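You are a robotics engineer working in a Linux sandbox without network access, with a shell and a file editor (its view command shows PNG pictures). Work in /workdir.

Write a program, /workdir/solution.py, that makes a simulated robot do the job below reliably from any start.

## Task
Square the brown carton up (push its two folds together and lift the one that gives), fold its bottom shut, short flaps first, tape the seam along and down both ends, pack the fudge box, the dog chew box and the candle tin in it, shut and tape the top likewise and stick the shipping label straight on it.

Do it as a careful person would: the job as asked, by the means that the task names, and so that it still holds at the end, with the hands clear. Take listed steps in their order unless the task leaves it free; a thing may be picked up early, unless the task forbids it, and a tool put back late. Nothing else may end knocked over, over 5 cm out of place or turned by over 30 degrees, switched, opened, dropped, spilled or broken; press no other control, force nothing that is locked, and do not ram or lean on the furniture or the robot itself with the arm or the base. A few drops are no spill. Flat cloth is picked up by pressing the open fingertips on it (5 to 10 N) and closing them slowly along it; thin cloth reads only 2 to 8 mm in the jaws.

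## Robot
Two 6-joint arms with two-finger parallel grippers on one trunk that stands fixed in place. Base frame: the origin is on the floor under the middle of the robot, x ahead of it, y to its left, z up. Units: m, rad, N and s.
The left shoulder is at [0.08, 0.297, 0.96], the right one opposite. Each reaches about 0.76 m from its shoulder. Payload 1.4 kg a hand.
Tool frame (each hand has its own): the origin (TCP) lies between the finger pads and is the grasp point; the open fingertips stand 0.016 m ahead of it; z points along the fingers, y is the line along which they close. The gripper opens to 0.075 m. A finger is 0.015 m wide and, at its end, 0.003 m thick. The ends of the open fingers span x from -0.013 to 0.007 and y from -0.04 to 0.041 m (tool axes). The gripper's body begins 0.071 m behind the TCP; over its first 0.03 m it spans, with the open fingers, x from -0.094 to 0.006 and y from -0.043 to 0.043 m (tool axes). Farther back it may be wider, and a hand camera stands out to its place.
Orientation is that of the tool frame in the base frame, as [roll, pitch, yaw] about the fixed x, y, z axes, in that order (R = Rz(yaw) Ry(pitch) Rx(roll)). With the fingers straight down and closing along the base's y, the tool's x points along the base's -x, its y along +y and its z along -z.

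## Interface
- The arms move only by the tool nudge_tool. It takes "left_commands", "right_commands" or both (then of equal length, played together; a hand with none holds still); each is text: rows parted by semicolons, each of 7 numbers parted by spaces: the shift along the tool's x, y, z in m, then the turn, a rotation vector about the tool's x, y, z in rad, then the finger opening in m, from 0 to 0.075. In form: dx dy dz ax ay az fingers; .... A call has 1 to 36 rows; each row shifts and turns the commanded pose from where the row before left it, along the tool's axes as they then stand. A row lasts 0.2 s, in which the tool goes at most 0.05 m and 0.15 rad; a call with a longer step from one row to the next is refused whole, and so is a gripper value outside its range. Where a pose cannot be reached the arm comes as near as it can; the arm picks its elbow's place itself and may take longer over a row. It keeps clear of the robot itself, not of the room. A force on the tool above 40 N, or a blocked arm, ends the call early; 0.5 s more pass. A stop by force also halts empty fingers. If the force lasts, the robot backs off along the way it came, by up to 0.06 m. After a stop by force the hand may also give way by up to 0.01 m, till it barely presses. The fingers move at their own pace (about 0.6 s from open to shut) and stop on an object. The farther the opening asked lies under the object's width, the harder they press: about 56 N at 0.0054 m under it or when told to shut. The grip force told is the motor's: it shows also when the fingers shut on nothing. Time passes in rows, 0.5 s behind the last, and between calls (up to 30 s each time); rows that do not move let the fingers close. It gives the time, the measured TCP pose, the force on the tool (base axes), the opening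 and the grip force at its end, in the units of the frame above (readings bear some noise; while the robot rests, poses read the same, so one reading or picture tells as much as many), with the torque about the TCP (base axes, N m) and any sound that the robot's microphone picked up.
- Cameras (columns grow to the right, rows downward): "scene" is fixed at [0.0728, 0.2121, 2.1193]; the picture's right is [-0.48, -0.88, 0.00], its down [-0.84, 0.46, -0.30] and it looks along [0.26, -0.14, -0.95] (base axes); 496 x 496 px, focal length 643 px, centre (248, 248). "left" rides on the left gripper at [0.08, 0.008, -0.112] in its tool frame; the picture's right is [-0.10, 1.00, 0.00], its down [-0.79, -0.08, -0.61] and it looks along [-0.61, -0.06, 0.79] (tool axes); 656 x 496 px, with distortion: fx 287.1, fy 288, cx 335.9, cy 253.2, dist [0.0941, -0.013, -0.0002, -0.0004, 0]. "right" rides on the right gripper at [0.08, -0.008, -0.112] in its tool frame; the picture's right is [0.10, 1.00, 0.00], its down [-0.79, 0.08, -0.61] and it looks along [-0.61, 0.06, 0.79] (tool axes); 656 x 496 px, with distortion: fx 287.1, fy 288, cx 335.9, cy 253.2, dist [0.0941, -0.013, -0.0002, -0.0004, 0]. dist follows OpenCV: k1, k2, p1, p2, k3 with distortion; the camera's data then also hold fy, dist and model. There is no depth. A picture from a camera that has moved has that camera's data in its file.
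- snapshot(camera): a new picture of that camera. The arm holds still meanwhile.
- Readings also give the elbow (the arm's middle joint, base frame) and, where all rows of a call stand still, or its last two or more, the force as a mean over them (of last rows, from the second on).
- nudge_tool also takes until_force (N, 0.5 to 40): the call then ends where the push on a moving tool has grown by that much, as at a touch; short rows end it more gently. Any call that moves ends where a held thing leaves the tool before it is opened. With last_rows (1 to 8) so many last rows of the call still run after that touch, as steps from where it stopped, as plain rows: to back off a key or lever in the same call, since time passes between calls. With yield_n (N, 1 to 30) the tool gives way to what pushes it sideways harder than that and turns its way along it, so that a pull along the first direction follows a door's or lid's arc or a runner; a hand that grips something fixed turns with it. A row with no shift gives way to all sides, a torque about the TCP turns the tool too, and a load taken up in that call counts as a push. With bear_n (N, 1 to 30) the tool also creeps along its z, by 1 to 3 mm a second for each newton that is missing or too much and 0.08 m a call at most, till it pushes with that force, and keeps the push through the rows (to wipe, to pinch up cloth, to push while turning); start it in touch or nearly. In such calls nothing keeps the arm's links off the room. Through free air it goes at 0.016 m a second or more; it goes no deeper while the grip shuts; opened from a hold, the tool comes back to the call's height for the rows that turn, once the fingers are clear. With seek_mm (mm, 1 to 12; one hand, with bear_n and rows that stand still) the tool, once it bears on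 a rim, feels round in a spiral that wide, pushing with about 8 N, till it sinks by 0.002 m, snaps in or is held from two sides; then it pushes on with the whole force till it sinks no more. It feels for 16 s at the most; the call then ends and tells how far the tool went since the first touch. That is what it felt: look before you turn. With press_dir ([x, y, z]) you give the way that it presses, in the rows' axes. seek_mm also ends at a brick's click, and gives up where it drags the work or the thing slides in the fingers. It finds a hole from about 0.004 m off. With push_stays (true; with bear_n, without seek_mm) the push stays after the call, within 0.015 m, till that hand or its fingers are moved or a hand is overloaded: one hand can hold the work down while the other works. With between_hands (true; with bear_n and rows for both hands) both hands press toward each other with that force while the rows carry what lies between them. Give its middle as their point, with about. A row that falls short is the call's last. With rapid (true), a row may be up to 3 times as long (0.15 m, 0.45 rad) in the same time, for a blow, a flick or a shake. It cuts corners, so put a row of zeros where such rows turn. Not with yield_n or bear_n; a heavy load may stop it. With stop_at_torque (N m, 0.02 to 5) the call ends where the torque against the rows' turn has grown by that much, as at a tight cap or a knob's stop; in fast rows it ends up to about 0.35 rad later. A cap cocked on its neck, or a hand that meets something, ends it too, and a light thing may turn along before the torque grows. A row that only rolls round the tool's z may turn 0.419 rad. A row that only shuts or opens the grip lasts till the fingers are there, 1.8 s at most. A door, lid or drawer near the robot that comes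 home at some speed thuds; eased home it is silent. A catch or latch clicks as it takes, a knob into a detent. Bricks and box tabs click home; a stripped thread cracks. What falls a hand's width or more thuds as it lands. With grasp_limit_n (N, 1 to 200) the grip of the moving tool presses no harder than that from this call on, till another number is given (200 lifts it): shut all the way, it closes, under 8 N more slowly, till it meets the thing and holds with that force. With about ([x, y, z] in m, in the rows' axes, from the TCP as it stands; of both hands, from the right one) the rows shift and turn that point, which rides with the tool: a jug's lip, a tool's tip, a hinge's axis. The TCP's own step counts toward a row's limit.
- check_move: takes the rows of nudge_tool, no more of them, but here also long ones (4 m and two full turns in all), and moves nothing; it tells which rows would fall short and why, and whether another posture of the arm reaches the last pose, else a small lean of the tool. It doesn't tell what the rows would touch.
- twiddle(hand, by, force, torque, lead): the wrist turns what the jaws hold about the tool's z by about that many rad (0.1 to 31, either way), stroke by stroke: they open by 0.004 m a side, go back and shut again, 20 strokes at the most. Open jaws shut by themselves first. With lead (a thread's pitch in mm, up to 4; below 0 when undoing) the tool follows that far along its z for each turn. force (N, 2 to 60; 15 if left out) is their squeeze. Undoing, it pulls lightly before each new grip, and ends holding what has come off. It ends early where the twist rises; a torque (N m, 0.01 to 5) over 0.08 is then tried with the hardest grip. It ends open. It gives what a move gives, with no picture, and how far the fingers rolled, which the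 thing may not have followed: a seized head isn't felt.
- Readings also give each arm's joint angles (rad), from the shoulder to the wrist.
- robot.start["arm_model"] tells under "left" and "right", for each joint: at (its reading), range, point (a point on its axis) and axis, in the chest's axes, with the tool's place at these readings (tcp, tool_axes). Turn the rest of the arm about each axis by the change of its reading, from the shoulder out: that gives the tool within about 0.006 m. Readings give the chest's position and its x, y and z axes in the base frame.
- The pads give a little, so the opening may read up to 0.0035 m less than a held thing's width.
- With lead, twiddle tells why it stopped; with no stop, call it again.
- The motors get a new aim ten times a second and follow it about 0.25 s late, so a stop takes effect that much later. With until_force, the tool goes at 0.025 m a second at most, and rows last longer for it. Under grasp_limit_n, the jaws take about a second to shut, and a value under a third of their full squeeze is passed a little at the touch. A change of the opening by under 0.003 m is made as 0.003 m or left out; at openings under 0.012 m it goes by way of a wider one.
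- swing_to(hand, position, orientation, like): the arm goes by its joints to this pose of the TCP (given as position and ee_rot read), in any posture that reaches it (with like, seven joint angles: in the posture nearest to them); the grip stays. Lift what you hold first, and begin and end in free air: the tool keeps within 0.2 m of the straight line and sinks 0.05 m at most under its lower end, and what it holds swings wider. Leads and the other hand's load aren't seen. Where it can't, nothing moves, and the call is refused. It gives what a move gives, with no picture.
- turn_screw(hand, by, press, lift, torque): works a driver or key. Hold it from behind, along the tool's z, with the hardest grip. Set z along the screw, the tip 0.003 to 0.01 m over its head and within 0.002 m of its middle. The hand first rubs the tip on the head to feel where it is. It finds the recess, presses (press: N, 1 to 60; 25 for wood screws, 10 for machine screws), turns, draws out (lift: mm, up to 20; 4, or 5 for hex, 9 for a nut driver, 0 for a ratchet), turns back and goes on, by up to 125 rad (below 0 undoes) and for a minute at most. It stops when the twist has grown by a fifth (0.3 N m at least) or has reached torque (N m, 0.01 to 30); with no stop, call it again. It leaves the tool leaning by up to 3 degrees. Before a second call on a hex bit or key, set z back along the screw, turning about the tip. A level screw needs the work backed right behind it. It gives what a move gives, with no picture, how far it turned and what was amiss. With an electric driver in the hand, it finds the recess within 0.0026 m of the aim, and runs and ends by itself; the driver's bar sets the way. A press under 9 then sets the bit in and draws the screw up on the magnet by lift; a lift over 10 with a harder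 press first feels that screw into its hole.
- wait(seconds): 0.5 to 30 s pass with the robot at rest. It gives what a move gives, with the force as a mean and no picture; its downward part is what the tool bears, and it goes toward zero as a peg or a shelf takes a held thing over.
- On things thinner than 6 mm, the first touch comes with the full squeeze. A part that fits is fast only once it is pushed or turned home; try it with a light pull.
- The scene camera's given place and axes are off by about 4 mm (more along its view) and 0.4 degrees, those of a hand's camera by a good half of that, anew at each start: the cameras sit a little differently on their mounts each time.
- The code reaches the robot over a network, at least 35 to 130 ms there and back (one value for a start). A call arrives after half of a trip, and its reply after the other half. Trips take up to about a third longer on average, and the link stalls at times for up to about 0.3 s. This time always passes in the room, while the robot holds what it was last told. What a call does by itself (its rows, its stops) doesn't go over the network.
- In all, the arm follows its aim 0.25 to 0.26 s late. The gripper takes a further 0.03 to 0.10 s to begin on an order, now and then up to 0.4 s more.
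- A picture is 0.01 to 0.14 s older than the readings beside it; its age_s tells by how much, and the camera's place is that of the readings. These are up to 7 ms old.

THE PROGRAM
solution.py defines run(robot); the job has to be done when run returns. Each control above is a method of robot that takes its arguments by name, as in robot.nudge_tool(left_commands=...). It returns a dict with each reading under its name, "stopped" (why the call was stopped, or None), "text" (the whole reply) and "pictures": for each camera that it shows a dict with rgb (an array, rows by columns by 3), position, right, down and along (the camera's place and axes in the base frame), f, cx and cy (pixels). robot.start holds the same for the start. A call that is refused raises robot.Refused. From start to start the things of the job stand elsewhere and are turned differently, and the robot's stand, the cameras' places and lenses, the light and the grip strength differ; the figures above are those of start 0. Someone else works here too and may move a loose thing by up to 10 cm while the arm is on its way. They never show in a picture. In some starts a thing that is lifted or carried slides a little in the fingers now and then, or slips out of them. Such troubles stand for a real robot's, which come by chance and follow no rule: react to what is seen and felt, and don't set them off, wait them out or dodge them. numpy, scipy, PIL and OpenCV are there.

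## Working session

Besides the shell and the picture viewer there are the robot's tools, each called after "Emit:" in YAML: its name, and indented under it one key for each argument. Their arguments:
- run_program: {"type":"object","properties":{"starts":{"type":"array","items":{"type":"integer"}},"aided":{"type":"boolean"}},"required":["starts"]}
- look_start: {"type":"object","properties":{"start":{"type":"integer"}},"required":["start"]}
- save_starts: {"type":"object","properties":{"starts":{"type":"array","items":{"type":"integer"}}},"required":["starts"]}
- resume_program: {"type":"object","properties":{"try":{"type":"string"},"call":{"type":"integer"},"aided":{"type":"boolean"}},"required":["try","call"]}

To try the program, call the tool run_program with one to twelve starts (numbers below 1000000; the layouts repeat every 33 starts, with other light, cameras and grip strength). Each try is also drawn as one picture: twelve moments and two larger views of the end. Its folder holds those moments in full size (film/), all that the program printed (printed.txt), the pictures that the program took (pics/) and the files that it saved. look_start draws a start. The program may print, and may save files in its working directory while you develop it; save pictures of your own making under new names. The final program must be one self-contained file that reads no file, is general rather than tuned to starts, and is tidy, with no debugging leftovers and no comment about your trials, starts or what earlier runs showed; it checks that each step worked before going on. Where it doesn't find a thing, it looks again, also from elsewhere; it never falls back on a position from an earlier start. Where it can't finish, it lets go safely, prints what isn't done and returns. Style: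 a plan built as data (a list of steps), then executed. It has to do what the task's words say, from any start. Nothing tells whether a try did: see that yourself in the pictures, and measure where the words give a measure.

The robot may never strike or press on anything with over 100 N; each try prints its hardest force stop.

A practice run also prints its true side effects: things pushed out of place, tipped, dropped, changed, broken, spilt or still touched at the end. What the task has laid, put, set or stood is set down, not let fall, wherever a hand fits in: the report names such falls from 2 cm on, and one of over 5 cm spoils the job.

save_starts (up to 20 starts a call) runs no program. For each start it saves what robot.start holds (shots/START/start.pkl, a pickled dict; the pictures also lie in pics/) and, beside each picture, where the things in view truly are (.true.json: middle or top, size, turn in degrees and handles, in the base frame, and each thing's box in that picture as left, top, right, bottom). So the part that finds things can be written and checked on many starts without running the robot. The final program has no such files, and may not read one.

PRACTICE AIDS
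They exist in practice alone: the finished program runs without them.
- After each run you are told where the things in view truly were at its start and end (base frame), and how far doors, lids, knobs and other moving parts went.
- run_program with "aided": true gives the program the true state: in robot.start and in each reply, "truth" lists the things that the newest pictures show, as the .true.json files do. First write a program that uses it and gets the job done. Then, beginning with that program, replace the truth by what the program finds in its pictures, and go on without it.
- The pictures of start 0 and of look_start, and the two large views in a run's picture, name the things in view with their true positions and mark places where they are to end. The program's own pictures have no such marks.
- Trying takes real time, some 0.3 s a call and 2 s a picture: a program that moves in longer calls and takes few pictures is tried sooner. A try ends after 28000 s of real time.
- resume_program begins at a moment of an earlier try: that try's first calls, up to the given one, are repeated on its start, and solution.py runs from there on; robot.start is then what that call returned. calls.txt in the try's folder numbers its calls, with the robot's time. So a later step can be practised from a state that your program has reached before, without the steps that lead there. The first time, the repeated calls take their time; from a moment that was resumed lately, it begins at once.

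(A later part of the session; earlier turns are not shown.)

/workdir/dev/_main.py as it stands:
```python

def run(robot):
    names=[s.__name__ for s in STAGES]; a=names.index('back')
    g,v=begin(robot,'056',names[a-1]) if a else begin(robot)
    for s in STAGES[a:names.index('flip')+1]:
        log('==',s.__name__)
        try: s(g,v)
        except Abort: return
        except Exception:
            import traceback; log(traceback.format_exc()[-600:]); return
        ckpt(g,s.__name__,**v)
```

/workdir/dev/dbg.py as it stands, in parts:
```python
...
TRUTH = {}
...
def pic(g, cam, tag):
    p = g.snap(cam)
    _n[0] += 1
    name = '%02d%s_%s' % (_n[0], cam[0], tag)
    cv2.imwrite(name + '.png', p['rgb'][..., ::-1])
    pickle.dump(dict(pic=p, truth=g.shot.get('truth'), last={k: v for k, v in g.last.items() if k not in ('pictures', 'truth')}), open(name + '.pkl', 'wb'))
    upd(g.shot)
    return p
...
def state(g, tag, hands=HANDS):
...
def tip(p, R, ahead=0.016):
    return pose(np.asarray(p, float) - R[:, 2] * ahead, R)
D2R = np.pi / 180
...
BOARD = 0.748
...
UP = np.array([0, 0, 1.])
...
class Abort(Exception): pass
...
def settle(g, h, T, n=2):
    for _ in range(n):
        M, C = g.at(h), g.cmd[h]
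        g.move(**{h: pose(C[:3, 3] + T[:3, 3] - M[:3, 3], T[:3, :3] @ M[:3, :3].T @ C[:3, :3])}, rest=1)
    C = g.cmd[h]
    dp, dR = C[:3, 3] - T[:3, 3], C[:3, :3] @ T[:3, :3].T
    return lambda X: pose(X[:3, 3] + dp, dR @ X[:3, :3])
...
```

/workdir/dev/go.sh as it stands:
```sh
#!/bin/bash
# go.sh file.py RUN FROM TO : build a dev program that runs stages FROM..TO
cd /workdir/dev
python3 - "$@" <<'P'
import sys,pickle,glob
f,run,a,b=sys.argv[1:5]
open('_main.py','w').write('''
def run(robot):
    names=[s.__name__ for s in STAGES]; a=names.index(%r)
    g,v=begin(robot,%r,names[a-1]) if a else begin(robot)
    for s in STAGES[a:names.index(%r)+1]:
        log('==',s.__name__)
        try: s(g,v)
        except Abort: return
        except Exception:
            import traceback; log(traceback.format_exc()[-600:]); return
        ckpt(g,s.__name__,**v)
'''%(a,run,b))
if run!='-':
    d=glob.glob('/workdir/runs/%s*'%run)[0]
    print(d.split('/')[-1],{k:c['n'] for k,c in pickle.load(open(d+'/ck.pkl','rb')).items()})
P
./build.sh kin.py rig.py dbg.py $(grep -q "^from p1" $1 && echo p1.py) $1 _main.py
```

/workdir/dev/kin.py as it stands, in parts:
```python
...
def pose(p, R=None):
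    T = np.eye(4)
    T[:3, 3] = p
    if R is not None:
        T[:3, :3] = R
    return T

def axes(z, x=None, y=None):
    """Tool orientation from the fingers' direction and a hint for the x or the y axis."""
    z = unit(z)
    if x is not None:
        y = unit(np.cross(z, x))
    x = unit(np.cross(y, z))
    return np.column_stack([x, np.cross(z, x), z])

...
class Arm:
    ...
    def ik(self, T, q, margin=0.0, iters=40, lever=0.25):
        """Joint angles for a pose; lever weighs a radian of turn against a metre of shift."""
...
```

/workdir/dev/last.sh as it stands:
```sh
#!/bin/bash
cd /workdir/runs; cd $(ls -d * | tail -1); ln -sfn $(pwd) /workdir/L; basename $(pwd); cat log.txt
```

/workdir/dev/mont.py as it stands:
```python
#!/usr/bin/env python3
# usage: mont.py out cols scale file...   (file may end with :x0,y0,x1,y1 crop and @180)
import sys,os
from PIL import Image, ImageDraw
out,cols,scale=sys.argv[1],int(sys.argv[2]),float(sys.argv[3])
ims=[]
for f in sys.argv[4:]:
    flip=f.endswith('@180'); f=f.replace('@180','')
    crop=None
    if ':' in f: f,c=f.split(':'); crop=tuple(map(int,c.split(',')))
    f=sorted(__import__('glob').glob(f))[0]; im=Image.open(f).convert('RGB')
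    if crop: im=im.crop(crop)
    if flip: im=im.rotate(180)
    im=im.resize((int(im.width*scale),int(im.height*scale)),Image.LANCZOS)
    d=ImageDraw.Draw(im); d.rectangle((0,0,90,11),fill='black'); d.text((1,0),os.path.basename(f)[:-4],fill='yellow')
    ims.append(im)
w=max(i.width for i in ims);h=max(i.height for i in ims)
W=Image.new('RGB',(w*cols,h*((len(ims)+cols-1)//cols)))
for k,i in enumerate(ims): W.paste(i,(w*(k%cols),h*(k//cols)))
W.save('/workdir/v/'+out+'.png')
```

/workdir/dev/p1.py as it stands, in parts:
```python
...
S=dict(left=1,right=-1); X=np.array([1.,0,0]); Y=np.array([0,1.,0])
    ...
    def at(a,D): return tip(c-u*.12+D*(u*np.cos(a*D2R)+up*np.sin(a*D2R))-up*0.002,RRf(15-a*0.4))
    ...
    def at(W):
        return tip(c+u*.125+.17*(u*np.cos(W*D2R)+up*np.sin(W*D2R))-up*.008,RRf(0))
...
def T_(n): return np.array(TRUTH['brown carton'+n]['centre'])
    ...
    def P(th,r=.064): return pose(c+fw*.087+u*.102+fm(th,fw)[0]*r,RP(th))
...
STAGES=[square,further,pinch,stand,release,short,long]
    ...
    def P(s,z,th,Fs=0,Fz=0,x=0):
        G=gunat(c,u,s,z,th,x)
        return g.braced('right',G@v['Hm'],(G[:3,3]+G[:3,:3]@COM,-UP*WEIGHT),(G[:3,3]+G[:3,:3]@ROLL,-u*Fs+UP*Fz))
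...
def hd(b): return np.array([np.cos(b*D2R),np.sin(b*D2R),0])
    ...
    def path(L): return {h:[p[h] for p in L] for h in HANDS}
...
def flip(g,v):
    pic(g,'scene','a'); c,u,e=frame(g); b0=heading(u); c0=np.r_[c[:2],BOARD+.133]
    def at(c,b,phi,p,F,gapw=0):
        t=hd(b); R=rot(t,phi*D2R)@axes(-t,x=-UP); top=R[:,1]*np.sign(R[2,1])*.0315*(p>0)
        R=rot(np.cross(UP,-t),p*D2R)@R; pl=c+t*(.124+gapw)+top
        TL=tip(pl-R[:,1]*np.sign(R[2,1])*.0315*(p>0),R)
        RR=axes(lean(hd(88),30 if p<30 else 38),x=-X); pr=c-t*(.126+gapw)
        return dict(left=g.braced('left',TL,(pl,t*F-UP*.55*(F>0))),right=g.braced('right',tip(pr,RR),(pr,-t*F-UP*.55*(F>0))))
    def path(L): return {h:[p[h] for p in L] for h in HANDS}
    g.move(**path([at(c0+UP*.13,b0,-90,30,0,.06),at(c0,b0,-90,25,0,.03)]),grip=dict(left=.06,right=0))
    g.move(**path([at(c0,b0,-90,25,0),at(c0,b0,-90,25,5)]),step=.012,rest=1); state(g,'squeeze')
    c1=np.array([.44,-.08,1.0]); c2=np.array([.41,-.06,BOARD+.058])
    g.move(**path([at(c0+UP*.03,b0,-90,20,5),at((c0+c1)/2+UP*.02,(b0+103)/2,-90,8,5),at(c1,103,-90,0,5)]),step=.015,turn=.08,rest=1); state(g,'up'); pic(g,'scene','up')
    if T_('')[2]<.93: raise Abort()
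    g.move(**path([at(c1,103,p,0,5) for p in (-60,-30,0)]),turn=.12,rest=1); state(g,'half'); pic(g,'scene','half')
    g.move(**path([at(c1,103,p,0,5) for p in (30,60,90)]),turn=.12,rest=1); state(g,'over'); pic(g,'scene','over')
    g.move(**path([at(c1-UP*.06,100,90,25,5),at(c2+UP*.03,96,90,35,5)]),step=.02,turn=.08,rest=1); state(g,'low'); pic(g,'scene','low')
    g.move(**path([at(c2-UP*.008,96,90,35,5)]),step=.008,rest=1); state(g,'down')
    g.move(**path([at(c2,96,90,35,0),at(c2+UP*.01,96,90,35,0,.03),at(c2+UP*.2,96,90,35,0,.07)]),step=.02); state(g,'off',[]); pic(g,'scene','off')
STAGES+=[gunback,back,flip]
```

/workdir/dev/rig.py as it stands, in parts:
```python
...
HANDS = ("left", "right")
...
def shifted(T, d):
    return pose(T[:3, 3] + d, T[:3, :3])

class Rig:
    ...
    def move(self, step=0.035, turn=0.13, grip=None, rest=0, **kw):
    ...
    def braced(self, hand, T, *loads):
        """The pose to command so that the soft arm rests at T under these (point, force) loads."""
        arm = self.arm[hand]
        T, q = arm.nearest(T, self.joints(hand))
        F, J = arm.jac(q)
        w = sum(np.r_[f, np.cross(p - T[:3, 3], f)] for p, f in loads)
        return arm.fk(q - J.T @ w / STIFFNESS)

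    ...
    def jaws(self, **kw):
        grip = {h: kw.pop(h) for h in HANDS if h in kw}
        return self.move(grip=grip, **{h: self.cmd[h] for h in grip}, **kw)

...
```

View /workdir/v/a.png

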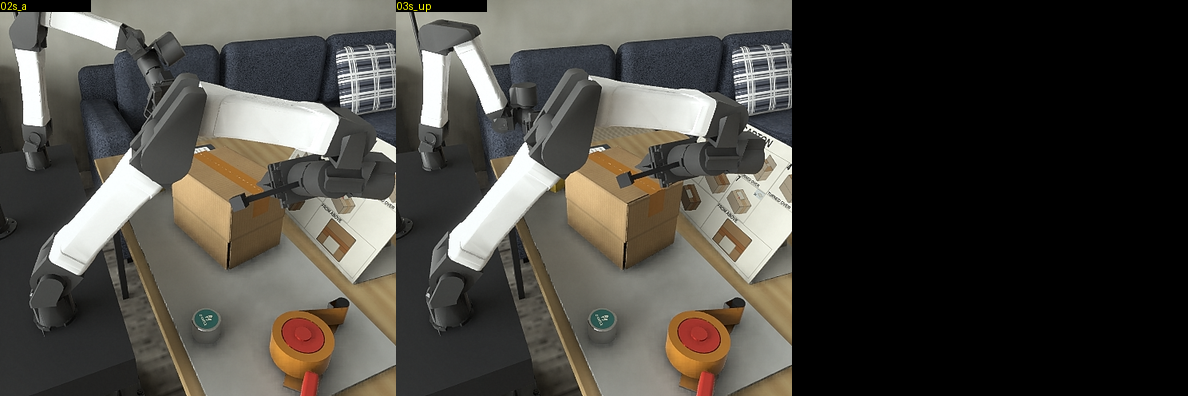

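```bash
cd /workdir/dev; python3 - <<'E'
s=open('p1.py').read()
a=s.index("    g.move(**path([at(c0,b0,-90,25,0),at(c0,b0,-90,25,5)])"); b=s.index("STAGES+=[gunback")
s=s[:a]+'''    F=10
    g.move(**path([at(c0,b0,-90,15,0),at(c0,b0,-90,15,F)]),step=.012,rest=1); state(g,'squeeze')
    c1=np.array([.44,-.08,1.0]); c2=np.array([.41,-.06,BOARD+.058])
    g.move(**path([at(c0+UP*.03,b0,-90,12,F)]),step=.01,rest=1); state(g,'up')
    g.move(**path([at((c0+c1)/2+UP*.02,(b0+103)/2,-90,5,F),at(c1,103,-90,0,F)]),step=.015,turn=.08,rest=1); state(g,'up'); pic(g,'scene','up')
    if T_('')[2]<.93: raise Abort()
    g.move(**path([at(c1,103,p,0,F) for p in (-60,-30,0)]),turn=.12,rest=1); state(g,'half'); pic(g,'scene','half')
    g.move(**path([at(c1,103,p,0,F) for p in (30,60,90)]),turn=.12,rest=1); state(g,'over'); pic(g,'scene','over')
    g.move(**path([at(c1-UP*.06,100,90,15,F),at(c2+UP*.03,96,90,30,F)]),step=.02,turn=.08,rest=1); state(g,'low'); pic(g,'scene','low')
    g.move(**path([at(c2-UP*.008,96,90,30,F)]),step=.008,rest=1); state(g,'down')
    g.move(**path([at(c2,96,90,30,0),at(c2+UP*.01,96,90,30,0,.03),at(c2+UP*.2,96,90,30,0,.07)]),step=.02); state(g,'off',[]); pic(g,'scene','off')
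'''+s[b:]
s=s.replace("c0=np.r_[c[:2],BOARD+.133]","c0=np.r_[c[:2],BOARD+.13]").replace("at(c0,b0,-90,25,0,.03)]","at(c0,b0,-90,15,0,.03)]")
open('p1.py','w').write(s)
E
./go.sh p1.py 057 flip flip
```

```text
057_start11 {'back': 106}
built
```

Emit:
resume_program:
  try: "057_start11"
  call: 106
  aided: true

```text
start 11: the program ran to its end; ended at 291 s after 15 calls; force stops 0; side effects: none; picture: runs/058_start11/film.png
truly, at the start (base frame, m): brown carton middle [0.425, -0.005, 0.75], turned -90.0 degrees; fudge box middle [0.31, 0.24, 0.766], turned -86.0 degrees; brown carton inside top [0.38, -0.005, 0.836], turned -90.0 degrees; dog chew box middle [0.418, 0.236, 0.768], turned -146.0 degrees; candle tin middle [0.315, -0.355, 0.768], turned -90.0 degrees; shipping label middle [0.545, 0.26, 0.823], turned -90.0 degrees; brown carton left bottom flap middle [0.335, 0.03, 0.757], turned to 0.0 degrees (shut 90.0, open 0.0); brown carton back bottom flap middle [0.331, -0.175, 0.76], turned to 0.0 degrees (shut 90.0, open 0.0); brown carton front bottom flap middle [0.331, -0.005, 0.75], turned to 0.0 degrees (shut 90.0, open 0.0); brown carton left wall middle [0.425, 0.03, 0.757], turned to 2.0 degrees (shut 90.0, open 0.0); label feeder middle [0.571, 0.26, 0.785], turned -90.0 degrees; brown carton right bottom flap middle [0.335, -0.21, 0.753], turned to -0.0 degrees (shut 90.0, open 0.0); brown carton back wall middle [0.425, -0.175, 0.76], turned to 178.0 degrees (shut 90.0, open 0.0); brown carton left top flap middle [0.515, 0.03, 0.757], turned to 0.0 degrees (shut 90.0, open 0.0); grey packing board middle [0.45, -0.09, 0.744], turned -90.0 degrees; brown carton right wall middle [0.425, -0.21, 0.753], turned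 to 2.0 degrees (shut 90.0, open 0.0)
truly, at the end (base frame, m): brown carton middle [0.457, -0.058, 0.8], turned -84.0 degrees; fudge box middle [0.31, 0.24, 0.766], turned -86.0 degrees; candle tin middle [0.315, -0.355, 0.768], turned -90.0 degrees; shipping label middle [0.545, 0.26, 0.823], turned -90.0 degrees; brown carton right top flap middle [0.384, -0.188, 0.891], turned to -0.0 degrees (shut 90.0, open 0.0); brown carton left top flap middle [0.36, 0.055, 0.891], turned to 0.0 degrees (shut 90.0, open 0.0); brown carton right wall middle [0.383, -0.188, 0.801], turned to 90.0 degrees (shut 90.0, open 0.0); brown carton left wall middle [0.359, 0.055, 0.801], turned to 90.0 degrees (shut 90.0, open 0.0); brown carton front top flap middle [0.458, -0.058, 0.894], turned to 0.4 degrees (shut 90.0, open 0.0); brown carton back top flap middle [0.286, -0.075, 0.896], turned to 0.7 degrees (shut 90.0, open 0.0); brown carton left bottom flap middle [0.363, 0.012, 0.754], turned to 89.9 degrees (shut 90.0, open 0.0); label feeder middle [0.571, 0.26, 0.785], turned -90.0 degrees; red tape gun middle [0.436, -0.497, 0.777], turned 45.0 degrees; brown carton back wall middle [0.285, -0.075, 0.802], turned to 90.0 degrees (shut 90.0, open 0.0); grey packing board middle [0.45, -0.091, 0.744], turned -90.0 degrees; brown carton front bottom flap middle [0.414, -0.062, 0.75], turned to 90.1 degrees (shut 90.0, open 0.0)
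truly, parts that move: brown carton left bottom flap turns from 90 (shut) to 0 (open) degrees: 0 at the start, 0 to 89.9 on the way, 89.9 at the end; brown carton back bottom flap turns from 90 (shut) to 0 (open) degrees: 0 at the start, 0 to 89.6 on the way, 89.5 at the end; brown carton front bottom flap turns from 90 (shut) to 0 (open) degrees: 0 at the start, 0 to 90.2 on the way, 90.1 at the end; brown carton left wall turns from 90 (shut) to 0 (open) degrees: 2 at the start, 2 to 90 on the way, 90 at the end; brown carton right bottom flap turns from 90 (shut) to 0 (open) degrees: -0 at the start, -0 to 89.9 on the way, 89.9 at the end; brown carton back wall turns from 90 (shut) to 0 (open) degrees: 178 at the start, 90 to 178 on the way, 90 at the end; brown carton left top flap turns from 90 (shut) to 0 (open) degrees: 0 at the start, 0 to 0 on the way, 0 at the end; brown carton right wall turns from 90 (shut) to 0 (open) degrees: 2 at the start, 2 to 90 on the way, 90 at the end
```

```bash
/workdir/dev/last.sh; cd /workdir; rm v/a.png; python3 dev/mont.py a 3 .8 $(ls L/0*s_*.png | tail -n +2)
```

```text
058_start11
resumed 265.0 265.0 0,0,0,0,0,0
== flip
squeeze t271 C[407,-101,885 y-78 t90] L[545,260,823 y-90 t0] Ti[315,-355,768 y-90 t0] bb=90 fb=90 lb=90 bt=1 ft=0 lt=0 rt=0 W=90 |l 458,61,886 e10,20,-12 r1,2,4 F-2,9,0 w59.7 |r 518,-214,886 e11,-32,-15 r-5,-4,-2 F3,-9,0 w0.0
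up t273 C[406,-99,905 y-79 t89] |l 460,59,918 e13,18,-6 r1,0,4 F-1,8,-1 w60.0 |r 516,-214,908 e9,-31,-24 r-5,-3,-2 F2,-9,-3 w0.0
up t275 C[360,-102,998 y-77 t92] |l 409,55,990 e13,16,-17 r1,3,4 F0,8,-1 w60.0 |r 473,-213,1005 e13,-27,-20 r-6,-4,-1 F4,-9,0 w0.0
half t279 C[454,-84,1074 y-77 t177] rb=90 |l 401,54,991 e-2,11,-16 r1,4,0 F-4,9,0 w60.0 |r 475,-214,1004 e15,-27,-20 r-6,-5,-1 F3,-10,0 w0.0
over t283 C[533,-64,982 y-76 t89] G[436,-497,777 y45 t0] |l 405,55,996 e-4,12,-8 r0,1,-2 F-2,8,-1 w60.0 |r 476,-216,1004 e16,-29,-21 r-6,-5,-2 F5,-9,0 w0.0
low t286 C[458,-56,790 y-84 t45] Do[418,236,768 y-146 t0] |l 390,89,855 e1,14,-5 r0,1,2 F-3,9,1 w59.5 |r 429,-196,850 e15,-27,-13 r-6,-4,-2 F2,-10,1 w0.0
down t288 C[458,-57,810 y-84 t90] |l 391,90,816 e1,15,-6 r1,1,2 F-2,8,2 w59.5 |r 426,-194,811 e13,-26,-14 r-6,-4,-2 F2,-10,0 w0.0
off t291 C[457,-58,800 y-84 t90]
CKPT flip call 121
```

View /workdir/v/a.png

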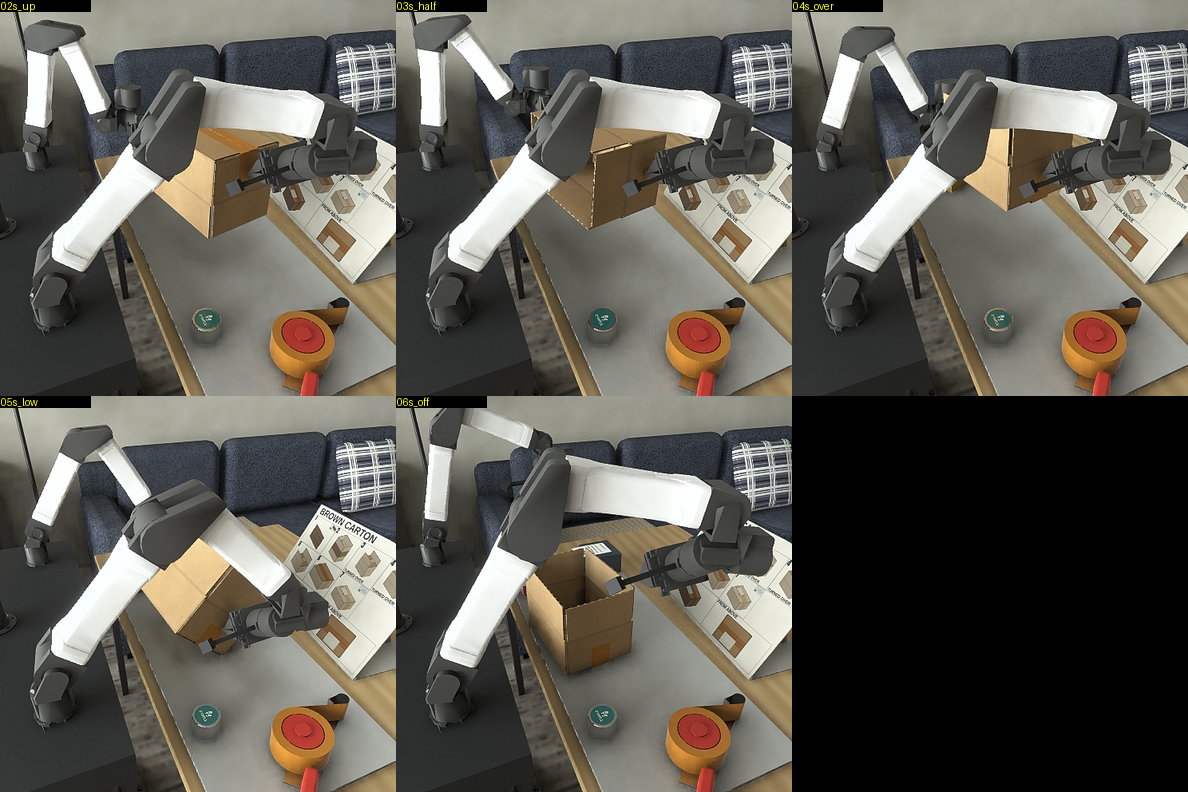

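```bash
cd /workdir/dev
python3 - <<'E'
import json,glob
T=json.load(open(glob.glob('/workdir/shots/11/**/*scene*.true.json',recursive=True)[0]))
T=T if isinstance(T,list) else T['things']
for t in T:
    if t['name'] in('fudge box','dog chew box','candle tin','shipping label','label feeder','brown carton inside'): print(t)
E
cat >> p1.py <<'E'
def upright(g):
    pic(g,'scene','a'); c=T_(''); u=hd(TRUTH['brown carton']['yaw']); fw=np.cross(UP,u)
    return np.r_[(c-fw*.0865)[:2],BOARD],u
def placeR(t,gam): return axes(-UP*np.cos(gam*D2R)+t*np.sin(gam*D2R),x=t)
def margin(g,h,T):
    a=g.arm[h]; q,e=a.ik(T,np.array([.2,.8,1.7,.3,1.57,0]),iters=80)
    return min((q-a.lo).min(),(a.hi-q).min())-e*100
def put(g,v,h,name,side,gam,off,height,width):
    t0=TRUTH[name]; p=np.r_[t0['centre'][:2],BOARD+height-.006]
    ds=[hd(t0['yaw']+a) for a in ((0,180) if h=='left' else range(0,360,30))]
    d=max(ds,key=lambda d:min(margin(g,h,pose(p+UP*z,placeR(d,gam))) for z in (0,.06)))
    T=pose(p+d*.008*(h=='left'),placeR(d,gam))
    g.move(**{h:[pose(p+UP*.27,g.cmd[h][:3,:3]),shifted(T,UP*.1),shifted(T,UP*.05)]},grip={h:.075},rest=1)
    fix=settle(g,h,shifted(T,UP*.05),1)
    g.move(**{h:fix(T)},step=.015,rest=1); g.jaws(**{h:0},grasp_limit_n=15); state(g,'grip',[h])
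    c,u=upright(g); t=-u*S[h]; fw=np.cross(UP,u); R=placeR(t,gam)
    def at(s,x,z): P=pose(c+t*s+fw*x+UP*(z+.008+height-.006),R); return g.braced(h,P,(P[:3,3],-UP*1.5*(z>0)))
    g.move(**{h:[shifted(T,UP*.05),shifted(T,UP*.22),at(off,0,.22)]},rest=1); state(g,'above',[h])
    g.move(**{h:[at(off,0,.12),at(off,side*.01,.065)]},step=.02,rest=1); state(g,'in',[h])
    g.move(**{h:[at(off-.008,side*.036,.05),at(off-.008,side*.036,.01),at(off-.008,side*.036,-.006)]},step=.012,rest=1); state(g,'down',[h]); pic(g,h,'down')
    g.jaws(**{h:width+.008},grasp_limit_n=200)
    g.move(**{h:[at(off-.008,side*.034,.04),at(off,0,.08),at(off,0,.22)]},step=.02); state(g,'out',[])
def pack(g,v):
    g.move(right=shifted(g.cmd['right'],[-.05,-.1,.03]))
    put(g,v,'left','fudge box',1,-20,-.039,.036,.052)
    put(g,v,'left','dog chew box',-1,-20,-.039,.04,.055)
    g.move(left=shifted(g.cmd['left'],[0,.22,0]))
    put(g,v,'right','candle tin',0,-30,-.054,.04,.055); pic(g,'right','packed')
    g.move(right=shifted(g.cmd['right'],[0,-.2,0]))
def short2(g,v):
    c,u=upright(g); c[2]=BOARD+.101; n=-u
    def at(h,th,lead,r=.066):
        o=n*S[h]; R=axes(-o*np.sin(42*D2R)-UP*np.cos(42*D2R),x=o); t=th*D2R
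        return tip(c+o*.122+r*(UP*np.cos(t)-o*np.sin(t))-lead*(UP*np.sin(t)+o*np.cos(t)),R)
    g.move(**{h:[shifted(at(h,0,-.05),UP*.09),at(h,0,-.03)] for h in HANDS},grip=dict(left=.06,right=.06),rest=1); state(g,'pre')
    for ths in ((0,10,20,30,45),(60,75,90,105)):
        g.move(**{h:[at(h,t,min(.022,t*.001)) for t in ths] for h in HANDS},step=.012,rest=1); state(g,'th%d'%ths[-1])
    g.move(**{h:[at(h,100,0),at(h,80,0),shifted(at(h,40,0),UP*.04+n*S[h]*.05)] for h in HANDS},step=.02,rest=1); state(g,'out',[])
STAGES+=[pack,short2]
E
./go.sh p1.py 058 pack short2
```

```text
{'name': 'fudge box', 'centre': [0.31, 0.24, 0.766], 'size': [0.11, 0.052, 0.036], 'yaw': -86.0, 'tilt': 0, 'foot_top_z': [0.748, 0.784], 'box': [146, 215, 180, 250]}
{'name': 'brown carton inside', 'top': [0.38, -0.005, 0.836], 'size': [0.228, 0.158], 'yaw': -90.0}
{'name': 'dog chew box', 'centre': [0.418, 0.236, 0.768], 'size': [0.1, 0.055, 0.04], 'yaw': -146.0, 'tilt': 0, 'foot_top_z': [0.748, 0.788], 'box': [183, 207, 223, 241]}
{'name': 'candle tin', 'centre': [0.315, -0.355, 0.768], 'size': [0.055, 0.055, 0.04], 'yaw': -90.0, 'tilt': 0, 'foot_top_z': [0.748, 0.788], 'box': [240, 386, 276, 431]}
{'name': 'shipping label', 'centre': [0.545, 0.26, 0.823], 'size': [0.076, 0.114, 0.0], 'yaw': -90.0, 'tilt': 0, 'foot_top_z': [0.822, 0.824], 'box': [220, 184, 270, 203]}
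{'name': 'label feeder', 'centre': [0.571, 0.26, 0.785], 'size': [0.12, 0.118, 0.075], 'yaw': -90.0, 'tilt': 0, 'foot_top_z': [0.748, 0.823], 'box': [227, 180, 282, 228]}
058_start11 {'flip': 121}
built
```

Emit:
resume_program:
  try: "058_start11"
  call: 121
  aided: true

```text
start 11: the program ran to its end; ended at 305 s after 8 calls; force stops 0; side effects: none; picture: runs/059_start11/film.png
truly, at the start (base frame, m): brown carton middle [0.425, -0.005, 0.75], turned -90.0 degrees; fudge box middle [0.31, 0.24, 0.766], turned -86.0 degrees; brown carton inside top [0.38, -0.005, 0.836], turned -90.0 degrees; dog chew box middle [0.418, 0.236, 0.768], turned -146.0 degrees; candle tin middle [0.315, -0.355, 0.768], turned -90.0 degrees; shipping label middle [0.545, 0.26, 0.823], turned -90.0 degrees; brown carton left bottom flap middle [0.335, 0.03, 0.757], turned to 0.0 degrees (shut 90.0, open 0.0); brown carton back bottom flap middle [0.331, -0.175, 0.76], turned to 0.0 degrees (shut 90.0, open 0.0); brown carton front bottom flap middle [0.331, -0.005, 0.75], turned to 0.0 degrees (shut 90.0, open 0.0); brown carton left wall middle [0.425, 0.03, 0.757], turned to 2.0 degrees (shut 90.0, open 0.0); label feeder middle [0.571, 0.26, 0.785], turned -90.0 degrees; brown carton right bottom flap middle [0.335, -0.21, 0.753], turned to -0.0 degrees (shut 90.0, open 0.0); brown carton back wall middle [0.425, -0.175, 0.76], turned to 178.0 degrees (shut 90.0, open 0.0); brown carton left top flap middle [0.515, 0.03, 0.757], turned to 0.0 degrees (shut 90.0, open 0.0); grey packing board middle [0.45, -0.09, 0.744], turned -90.0 degrees; brown carton right wall middle [0.425, -0.21, 0.753], turned to 2.0 degrees (shut 90.0, open 0.0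)
truly, at the end (base frame, m): brown carton middle [0.457, -0.058, 0.8], turned -84.0 degrees; fudge box middle [0.329, 0.195, 0.774], turned -59.0 degrees; brown carton inside top [0.371, -0.067, 0.756], turned -84.0 degrees; candle tin middle [0.315, -0.355, 0.768], turned -90.0 degrees; shipping label middle [0.545, 0.26, 0.823], turned -90.0 degrees; brown carton left top flap middle [0.36, 0.055, 0.891], turned to 0.0 degrees (shut 90.0, open 0.0); brown carton left wall middle [0.359, 0.055, 0.801], turned to 90.0 degrees (shut 90.0, open 0.0); brown carton right top flap middle [0.384, -0.188, 0.891], turned to -0.0 degrees (shut 90.0, open 0.0); brown carton left bottom flap middle [0.363, 0.012, 0.754], turned to 89.9 degrees (shut 90.0, open 0.0); label feeder middle [0.571, 0.26, 0.785], turned -90.0 degrees; red tape gun middle [0.436, -0.497, 0.777], turned 45.0 degrees; brown carton right wall middle [0.383, -0.188, 0.801], turned to 90.0 degrees (shut 90.0, open 0.0); brown carton back top flap middle [0.286, -0.075, 0.896], turned to 0.7 degrees (shut 90.0, open 0.0); brown carton back wall middle [0.285, -0.075, 0.802], turned to 90.0 degrees (shut 90.0, open 0.0); brown carton front top flap middle [0.458, -0.058, 0.894], turned to 0.4 degrees (shut 90.0, open 0.0); brown carton back bottom flap middle [0.327, -0.071, 0.75], turned to 89.5 degrees (shut 90.0, open 0.0)
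truly, parts that move: brown carton left bottom flap turns from 90 (shut) to 0 (open) degrees: 0 at the start, 0 to 89.9 on the way, 89.9 at the end; brown carton back bottom flap turns from 90 (shut) to 0 (open) degrees: 0 at the start, 0 to 89.6 on the way, 89.5 at the end; brown carton front bottom flap turns from 90 (shut) to 0 (open) degrees: 0 at the start, 0 to 90.2 on the way, 90.1 at the end; brown carton left wall turns from 90 (shut) to 0 (open) degrees: 2 at the start, 2 to 90 on the way, 90 at the end; brown carton right bottom flap turns from 90 (shut) to 0 (open) degrees: -0 at the start, -0 to 89.9 on the way, 89.9 at the end; brown carton back wall turns from 90 (shut) to 0 (open) degrees: 178 at the start, 90 to 178 on the way, 90 at the end; brown carton left top flap turns from 90 (shut) to 0 (open) degrees: 0 at the start, 0 to 0 on the way, 0 at the end; brown carton right wall turns from 90 (shut) to 0 (open) degrees: 2 at the start, 2 to 90 on the way, 90 at the end
```

```bash
/workdir/dev/last.sh; cd /workdir; rm v/a.png; python3 dev/mont.py a 2 .8 L/0*[lr]_*.png
```

```text
059_start11
resumed 291.1 291.0 0,0,0,0,0,0
== pack
  lean right 380,-367,1046 0mm 16deg
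grip t303 C[457,-58,800 y-84 t90] G[436,-497,777 y45 t0] L[545,260,823 y-90 t0] Fu[338,187,774 y-58 t90] Do[427,236,768 y-145 t0] Ti[315,-355,768 y-90 t0] bb=90 fb=90 lb=90 lt=0 rt=0 W=90 |l 311,248,776 e5,0,-1 r0,-1,0 F1,0,1 w37.7
  extra {'stopped in row 4 (left hand)': 'the held thing left the tool; the commanded pose is now the measured one'}
ABORT stopped in row 4 (left hand): the held thing left the tool; the commanded pose is now the measured one t305 STOP(in row 4 (left hand): the held thing left the tool; ) Fu[329,195,774 y-59 t90] bt=1 ft=0 |l 313,246,884 e0,0,0 r0,0,0 F0,0,-1 w22.5 |r 382,-367,1046 e2,0,0 r0,0,0 F1,-1,1 w0.0Traceback (most recent call last):
  File "/workdir/dev/mont.py", line 11, in <module>
    f=sorted(__import__('glob').glob(f))[0]; im=Image.open(f).convert('RGB')
      ~~~~~~~~~~~~~~~~~~~~~~~~~~~~~~~~~~^^^
IndexError: list index out of range
```

View /workdir/v/a.png

```text
The path /workdir/v/a.png does not exist. Please provide a valid path.
```

```bash
cd /workdir; ls L/film; cat L/calls.txt | tail -9; python3 - <<'E'
import pickle,numpy as np
np.set_printoptions(precision=3,suppress=True)
for d in pickle.load(open('/workdir/L/data.pkl','rb')):
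    l=d['last']; print(round(l['clock'],1),np.array(l['left_position']),np.array(l['left_ee_rot']),l['left_width'],l['left_gripper_force'],l['left_contact_force'],d['cmd']['left'][:3,3])
E
python3 dev/mont.py a 4 1.6 $(for i in 03 04 05 06 07 08 09 10; do echo "L/film/${i}_*.png:80,100,330,330"; done); python3 -c "
from PIL import Image; import glob; print(Image.open(sorted(glob.glob('/workdir/L/film/*'))[0]).size)"
```

```text
00_262s.png
01_262s.png
02_279s.png
03_279s.png
04_291s.png
05_291s.png
06_303s.png
07_303s.png
08_305s.png
09_305s.png
10_305s.png
11_305s.png
121 291.1 s snapshot
122 292.5 s nudge_tool
123 297.3 s nudge_tool
124 298.2 s nudge_tool
125 299.8 s nudge_tool
126 303.0 s nudge_tool
127 303.0 s snapshot
128 304.6 s nudge_tool
129 304.6 s snapshot
292.5 [0.385 0.161 1.014] [-2.094 -0.012 -3.041] 0.06 0.0 [-0.1, -0.2, -0.8] [0.387 0.162 1.018]
297.3 [0.313 0.248 0.828] [3.134 0.36  1.644] 0.075 0.1 [-0.2, -0.2, 0.9] [0.309 0.248 0.828]
298.2 [0.31  0.248 0.826] [-3.14   0.348  1.636] 0.075 0.1 [-0.5, 0.3, 1.0] [0.306 0.248 0.828]
299.8 [0.315 0.249 0.778] [3.115 0.337 1.625] 0.075 0.2 [-0.7, -0.1, 0.5] [0.306 0.248 0.778]
303.0 [0.311 0.248 0.776] [3.126 0.341 1.632] 0.0377 13.6 [-1.9, 0.1, 1.7] [0.306 0.248 0.778]
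(640, 400)
```

View /workdir/v/a.png

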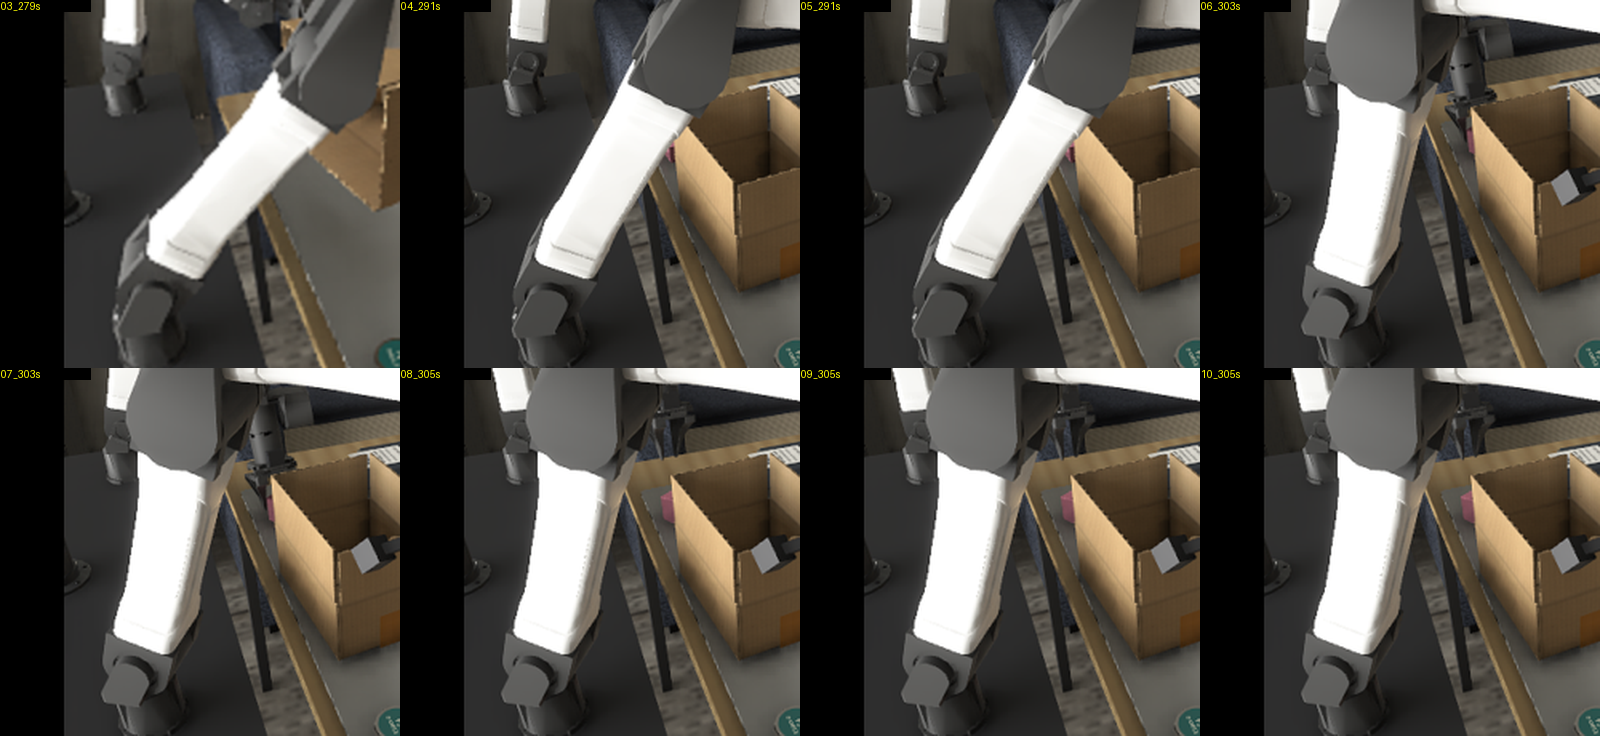

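```bash
cd /workdir/dev; python3 - <<'E'
s=open('p1.py').read()
a=s.index("    t0=TRUTH[name]; p=np.r_"); b=s.index("    c,u=upright(g); t=-u*S[h]")
s=s[:a]+'''    for k in range(3):
        t0=TRUTH[name]; p=np.r_[t0['centre'][:2],BOARD+height-.006]
        ds=[hd(t0['yaw']+a) for a in ((0,180) if h=='left' else range(0,360,30))]
        d=max(ds,key=lambda d:min(margin(g,h,pose(p+UP*z,placeR(d,gam))) for z in (0,.06)))
        T=pose(p+d*.008*(h=='left'),placeR(d,gam))
        g.move(**{h:[pose(p+UP*.27,g.cmd[h][:3,:3]),shifted(T,UP*.1),shifted(T,UP*.05)][2*(k>0):]},grip={h:.075},rest=1)
        fix=settle(g,h,shifted(T,UP*.05),1); pic(g,h,'hover'); state(g,'hover',[h])
        if np.linalg.norm(np.array(TRUTH[name]['centre'])[:2]-p[:2])<.003: break
    g.move(**{h:fix(T)},step=.015,rest=1); state(g,'at',[h]); g.jaws(**{h:0},grasp_limit_n=15); state(g,'grip',[h])
'''+s[b:]
open('p1.py','w').write(s)
E
./go.sh p1.py 058 pack short2
```

```text
058_start11 {'flip': 121}
built
```

Emit:
resume_program:
  try: "058_start11"
  call: 121
  aided: true

```text
start 11: the program ran to its end; ended at 380 s after 48 calls; force stops 0; side effects: none; picture: runs/060_start11/film.png
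truly, at the start (base frame, m): brown carton middle [0.425, -0.005, 0.75], turned -90.0 degrees; fudge box middle [0.31, 0.24, 0.766], turned -86.0 degrees; brown carton inside top [0.38, -0.005, 0.836], turned -90.0 degrees; dog chew box middle [0.418, 0.236, 0.768], turned -146.0 degrees; candle tin middle [0.315, -0.355, 0.768], turned -90.0 degrees; shipping label middle [0.545, 0.26, 0.823], turned -90.0 degrees; brown carton left bottom flap middle [0.335, 0.03, 0.757], turned to 0.0 degrees (shut 90.0, open 0.0); brown carton back bottom flap middle [0.331, -0.175, 0.76], turned to 0.0 degrees (shut 90.0, open 0.0); brown carton front bottom flap middle [0.331, -0.005, 0.75], turned to 0.0 degrees (shut 90.0, open 0.0); brown carton left wall middle [0.425, 0.03, 0.757], turned to 2.0 degrees (shut 90.0, open 0.0); label feeder middle [0.571, 0.26, 0.785], turned -90.0 degrees; brown carton right bottom flap middle [0.335, -0.21, 0.753], turned to -0.0 degrees (shut 90.0, open 0.0); brown carton back wall middle [0.425, -0.175, 0.76], turned to 178.0 degrees (shut 90.0, open 0.0); brown carton left top flap middle [0.515, 0.03, 0.757], turned to 0.0 degrees (shut 90.0, open 0.0); grey packing board middle [0.45, -0.09, 0.744], turned -90.0 degrees; brown carton right wall middle [0.425, -0.21, 0.753], turned to 2.0 degrees (shut 90.0, open 0.0)
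truly, at the end (base frame, m): brown carton middle [0.454, -0.058, 0.8], turned -82.0 degrees; fudge box middle [0.413, -0.118, 0.773], turned -83.0 degrees; brown carton inside top [0.368, -0.07, 0.756], turned -82.0 degrees; dog chew box middle [0.347, -0.124, 0.776], turned 98.0 degrees; brown carton left top flap middle [0.357, 0.015, 0.87], turned to 59.2 degrees (shut 90.0, open 0.0); brown carton right top flap middle [0.38, -0.153, 0.869], turned to 60.5 degrees (shut 90.0, open 0.0); brown carton left wall middle [0.352, 0.051, 0.801], turned to 90.0 degrees (shut 90.0, open 0.0); brown carton right wall middle [0.384, -0.19, 0.801], turned to 90.0 degrees (shut 90.0, open 0.0); brown carton back top flap middle [0.282, -0.081, 0.896], turned to -0.5 degrees (shut 90.0, open 0.0); brown carton front top flap middle [0.455, -0.058, 0.894], turned to 0.2 degrees (shut 90.0, open 0.0); brown carton right bottom flap middle [0.378, -0.147, 0.754], turned to 89.8 degrees (shut 90.0, open 0.0); brown carton back wall middle [0.282, -0.081, 0.802], turned to 90.0 degrees (shut 90.0, open 0.0); brown carton back bottom flap middle [0.325, -0.075, 0.75], turned to 89.6 degrees (shut 90.0, open 0.0); brown carton front bottom flap middle [0.411, -0.064, 0.75], turned to 90.1 degrees (shut 90.0, open 0.0); grey packing board middle [0.45, -0.091, 0.744], turned -90.0 degrees; red tape gun middle [0.436, -0.497, 0.777], turned 45.0 degrees
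truly, parts that move: brown carton left bottom flap turns from 90 (shut) to 0 (open) degrees: 0 at the start, 0 to 89.9 on the way, 89.8 at the end; brown carton back bottom flap turns from 90 (shut) to 0 (open) degrees: 0 at the start, 0 to 89.6 on the way, 89.6 at the end; brown carton front bottom flap turns from 90 (shut) to 0 (open) degrees: 0 at the start, 0 to 90.1 on the way, 90.1 at the end; brown carton left wall turns from 90 (shut) to 0 (open) degrees: 2 at the start, 2 to 90 on the way, 90 at the end; brown carton right bottom flap turns from 90 (shut) to 0 (open) degrees: -0 at the start, -0 to 89.8 on the way, 89.8 at the end; brown carton back wall turns from 90 (shut) to 0 (open) degrees: 178 at the start, 90 to 178 on the way, 90 at the end; brown carton left top flap turns from 90 (shut) to 0 (open) degrees: 0 at the start, 0 to 114.3 on the way, 59.2 at the end; brown carton right wall turns from 90 (shut) to 0 (open) degrees: 2 at the start, 2 to 90 on the way, 90 at the end
```

```bash
/workdir/dev/last.sh; cd /workdir; rm v/a.png; python3 dev/mont.py a 3 .7 L/[01]*[lr]_*.png
```

```text
060_start11
resumed 291.1 291.0 0,0,0,0,0,0
== pack
  lean right 380,-367,1046 0mm 16deg
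hover t298 C[457,-58,800 y-84 t90] G[436,-497,777 y45 t0] L[545,260,823 y-90 t0] Fu[327,190,766 y-86 t0] Do[418,236,768 y-146 t0] Ti[315,-355,768 y-90 t0] bb=90 lb=90 bt=1 ft=0 lt=0 rt=0 W=90 |l 310,249,827 e3,0,-1 r-1,0,0 F-1,0,1 w75.0
hover t300 fb=90 |l 327,197,828 e-1,1,-3 r0,0,0 F-1,0,0 w75.0
at t302 Do[419,236,768 y-146 t0] |l 332,195,783 e4,-1,1 r0,0,0 F-1,-1,2 w75.0
grip t304 Fu[331,190,766 y-85 t0] |l 329,196,779 e1,-1,-2 r0,0,0 F0,0,0 w50.5
above t309 Fu[377,-113,994 y-82 t8] |l 375,-106,1009 e0,1,-3 r0,1,0 F-1,2,-2 w50.5
in t311 Fu[386,-113,839 y-83 t2] |l 386,-106,854 e-1,2,-3 r1,0,0 F0,0,-1 w50.5
down t314 C[458,-59,800 y-84 t90] Fu[412,-118,774 y-83 t1] |l 412,-110,789 e0,0,9 r0,0,0 F1,-2,1 w50.5
out t318 C[460,-58,800 y-83 t90] Fu[414,-118,774 y-82 t0] rb=90
hover t325 |l 412,231,831 e3,-1,2 r0,0,0 F0,0,1 w74.5
at t327 |l 410,232,780 e1,0,1 r0,0,0 F-1,0,1 w74.5
grip t329 Do[418,237,768 y-146 t0] |l 410,233,778 e1,1,-1 r0,0,0 F1,0,0 w54.2
above t334 Do[383,-110,1000 y98 t5] |l 381,-104,1013 e2,4,-3 r0,1,0 F-2,3,-2 w54.2
in t337 Do[371,-113,839 y97 t3] |l 369,-109,853 e-2,2,-8 r1,1,0 F2,-2,-1 w54.2
down t340 C[459,-58,802 y-83 t90] Do[349,-124,776 y98 t2] bt=0 |l 346,-119,789 e2,1,5 r0,0,0 F0,-1,3 w54.0
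out t344 C[454,-58,800 y-82 t90] Fu[413,-118,774 y-83 t1] Do[347,-124,776 y98 t1]
hover t350 |r 314,-354,831 e1,3,1 r0,0,0 F-1,1,1 w74.7
at t352 |r 314,-354,783 e0,3,3 r0,0,0 F0,0,1 w74.7
grip t354 Ti[314,-355,768 y-90 t0] |r 313,-354,781 e0,2,1 r0,0,0 F0,0,1 w54.5
above t358 Ti[363,-19,995 y-52 t0] |r 362,-17,1010 e1,-2,-5 r0,0,0 F-2,-2,-2 w54.5
in t361 Ti[363,-16,843 y-52 t0] |r 362,-13,858 e-1,1,-1 r0,0,0 F-1,0,0 w54.5
down t363 C[454,-58,801 y-82 t90] Fu[413,-118,774 y-83 t0] Do[347,-124,776 y98 t0] Ti[361,-10,776 y-52 t0] |r 359,-6,791 e-1,2,7 r0,0,0 F-1,-2,3 w54.5
out t368 C[454,-58,800 y-82 t90]
CKPT pack call 164
== short2
pre t372 |l 346,91,928 e0,0,1 r-1,0,0 F0,1,2 w60.0 |r 392,-230,930 e1,1,3 r0,-1,0 F0,-1,0 w60.5
th45 t375 C[453,-58,802 y-82 t90] Do[346,-124,776 y98 t0] Ti[360,-10,776 y-52 t0] lt=62 rt=56 |l 353,22,885 e-6,23,-7 r4,2,2 F-1,7,4 w60.0 |r 384,-150,895 e6,-11,3 r-2,-1,-1 F1,-3,3 w60.5
th105 t377 Ti[360,-11,776 y-52 t0] lt=114 rt=117 |l 366,-10,838 e8,-13,16 r-3,-2,-1 F0,-1,3 w60.0 |r 381,-132,832 e2,12,9 r2,0,0 F0,2,3 w60.2
out t380 C[454,-58,800 y-82 t90] Fu[413,-118,773 y-83 t0] Do[347,-124,776 y98 t0] Ti[361,-10,776 y-52 t0] lt=59 rt=60
CKPT short2 call 169
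```

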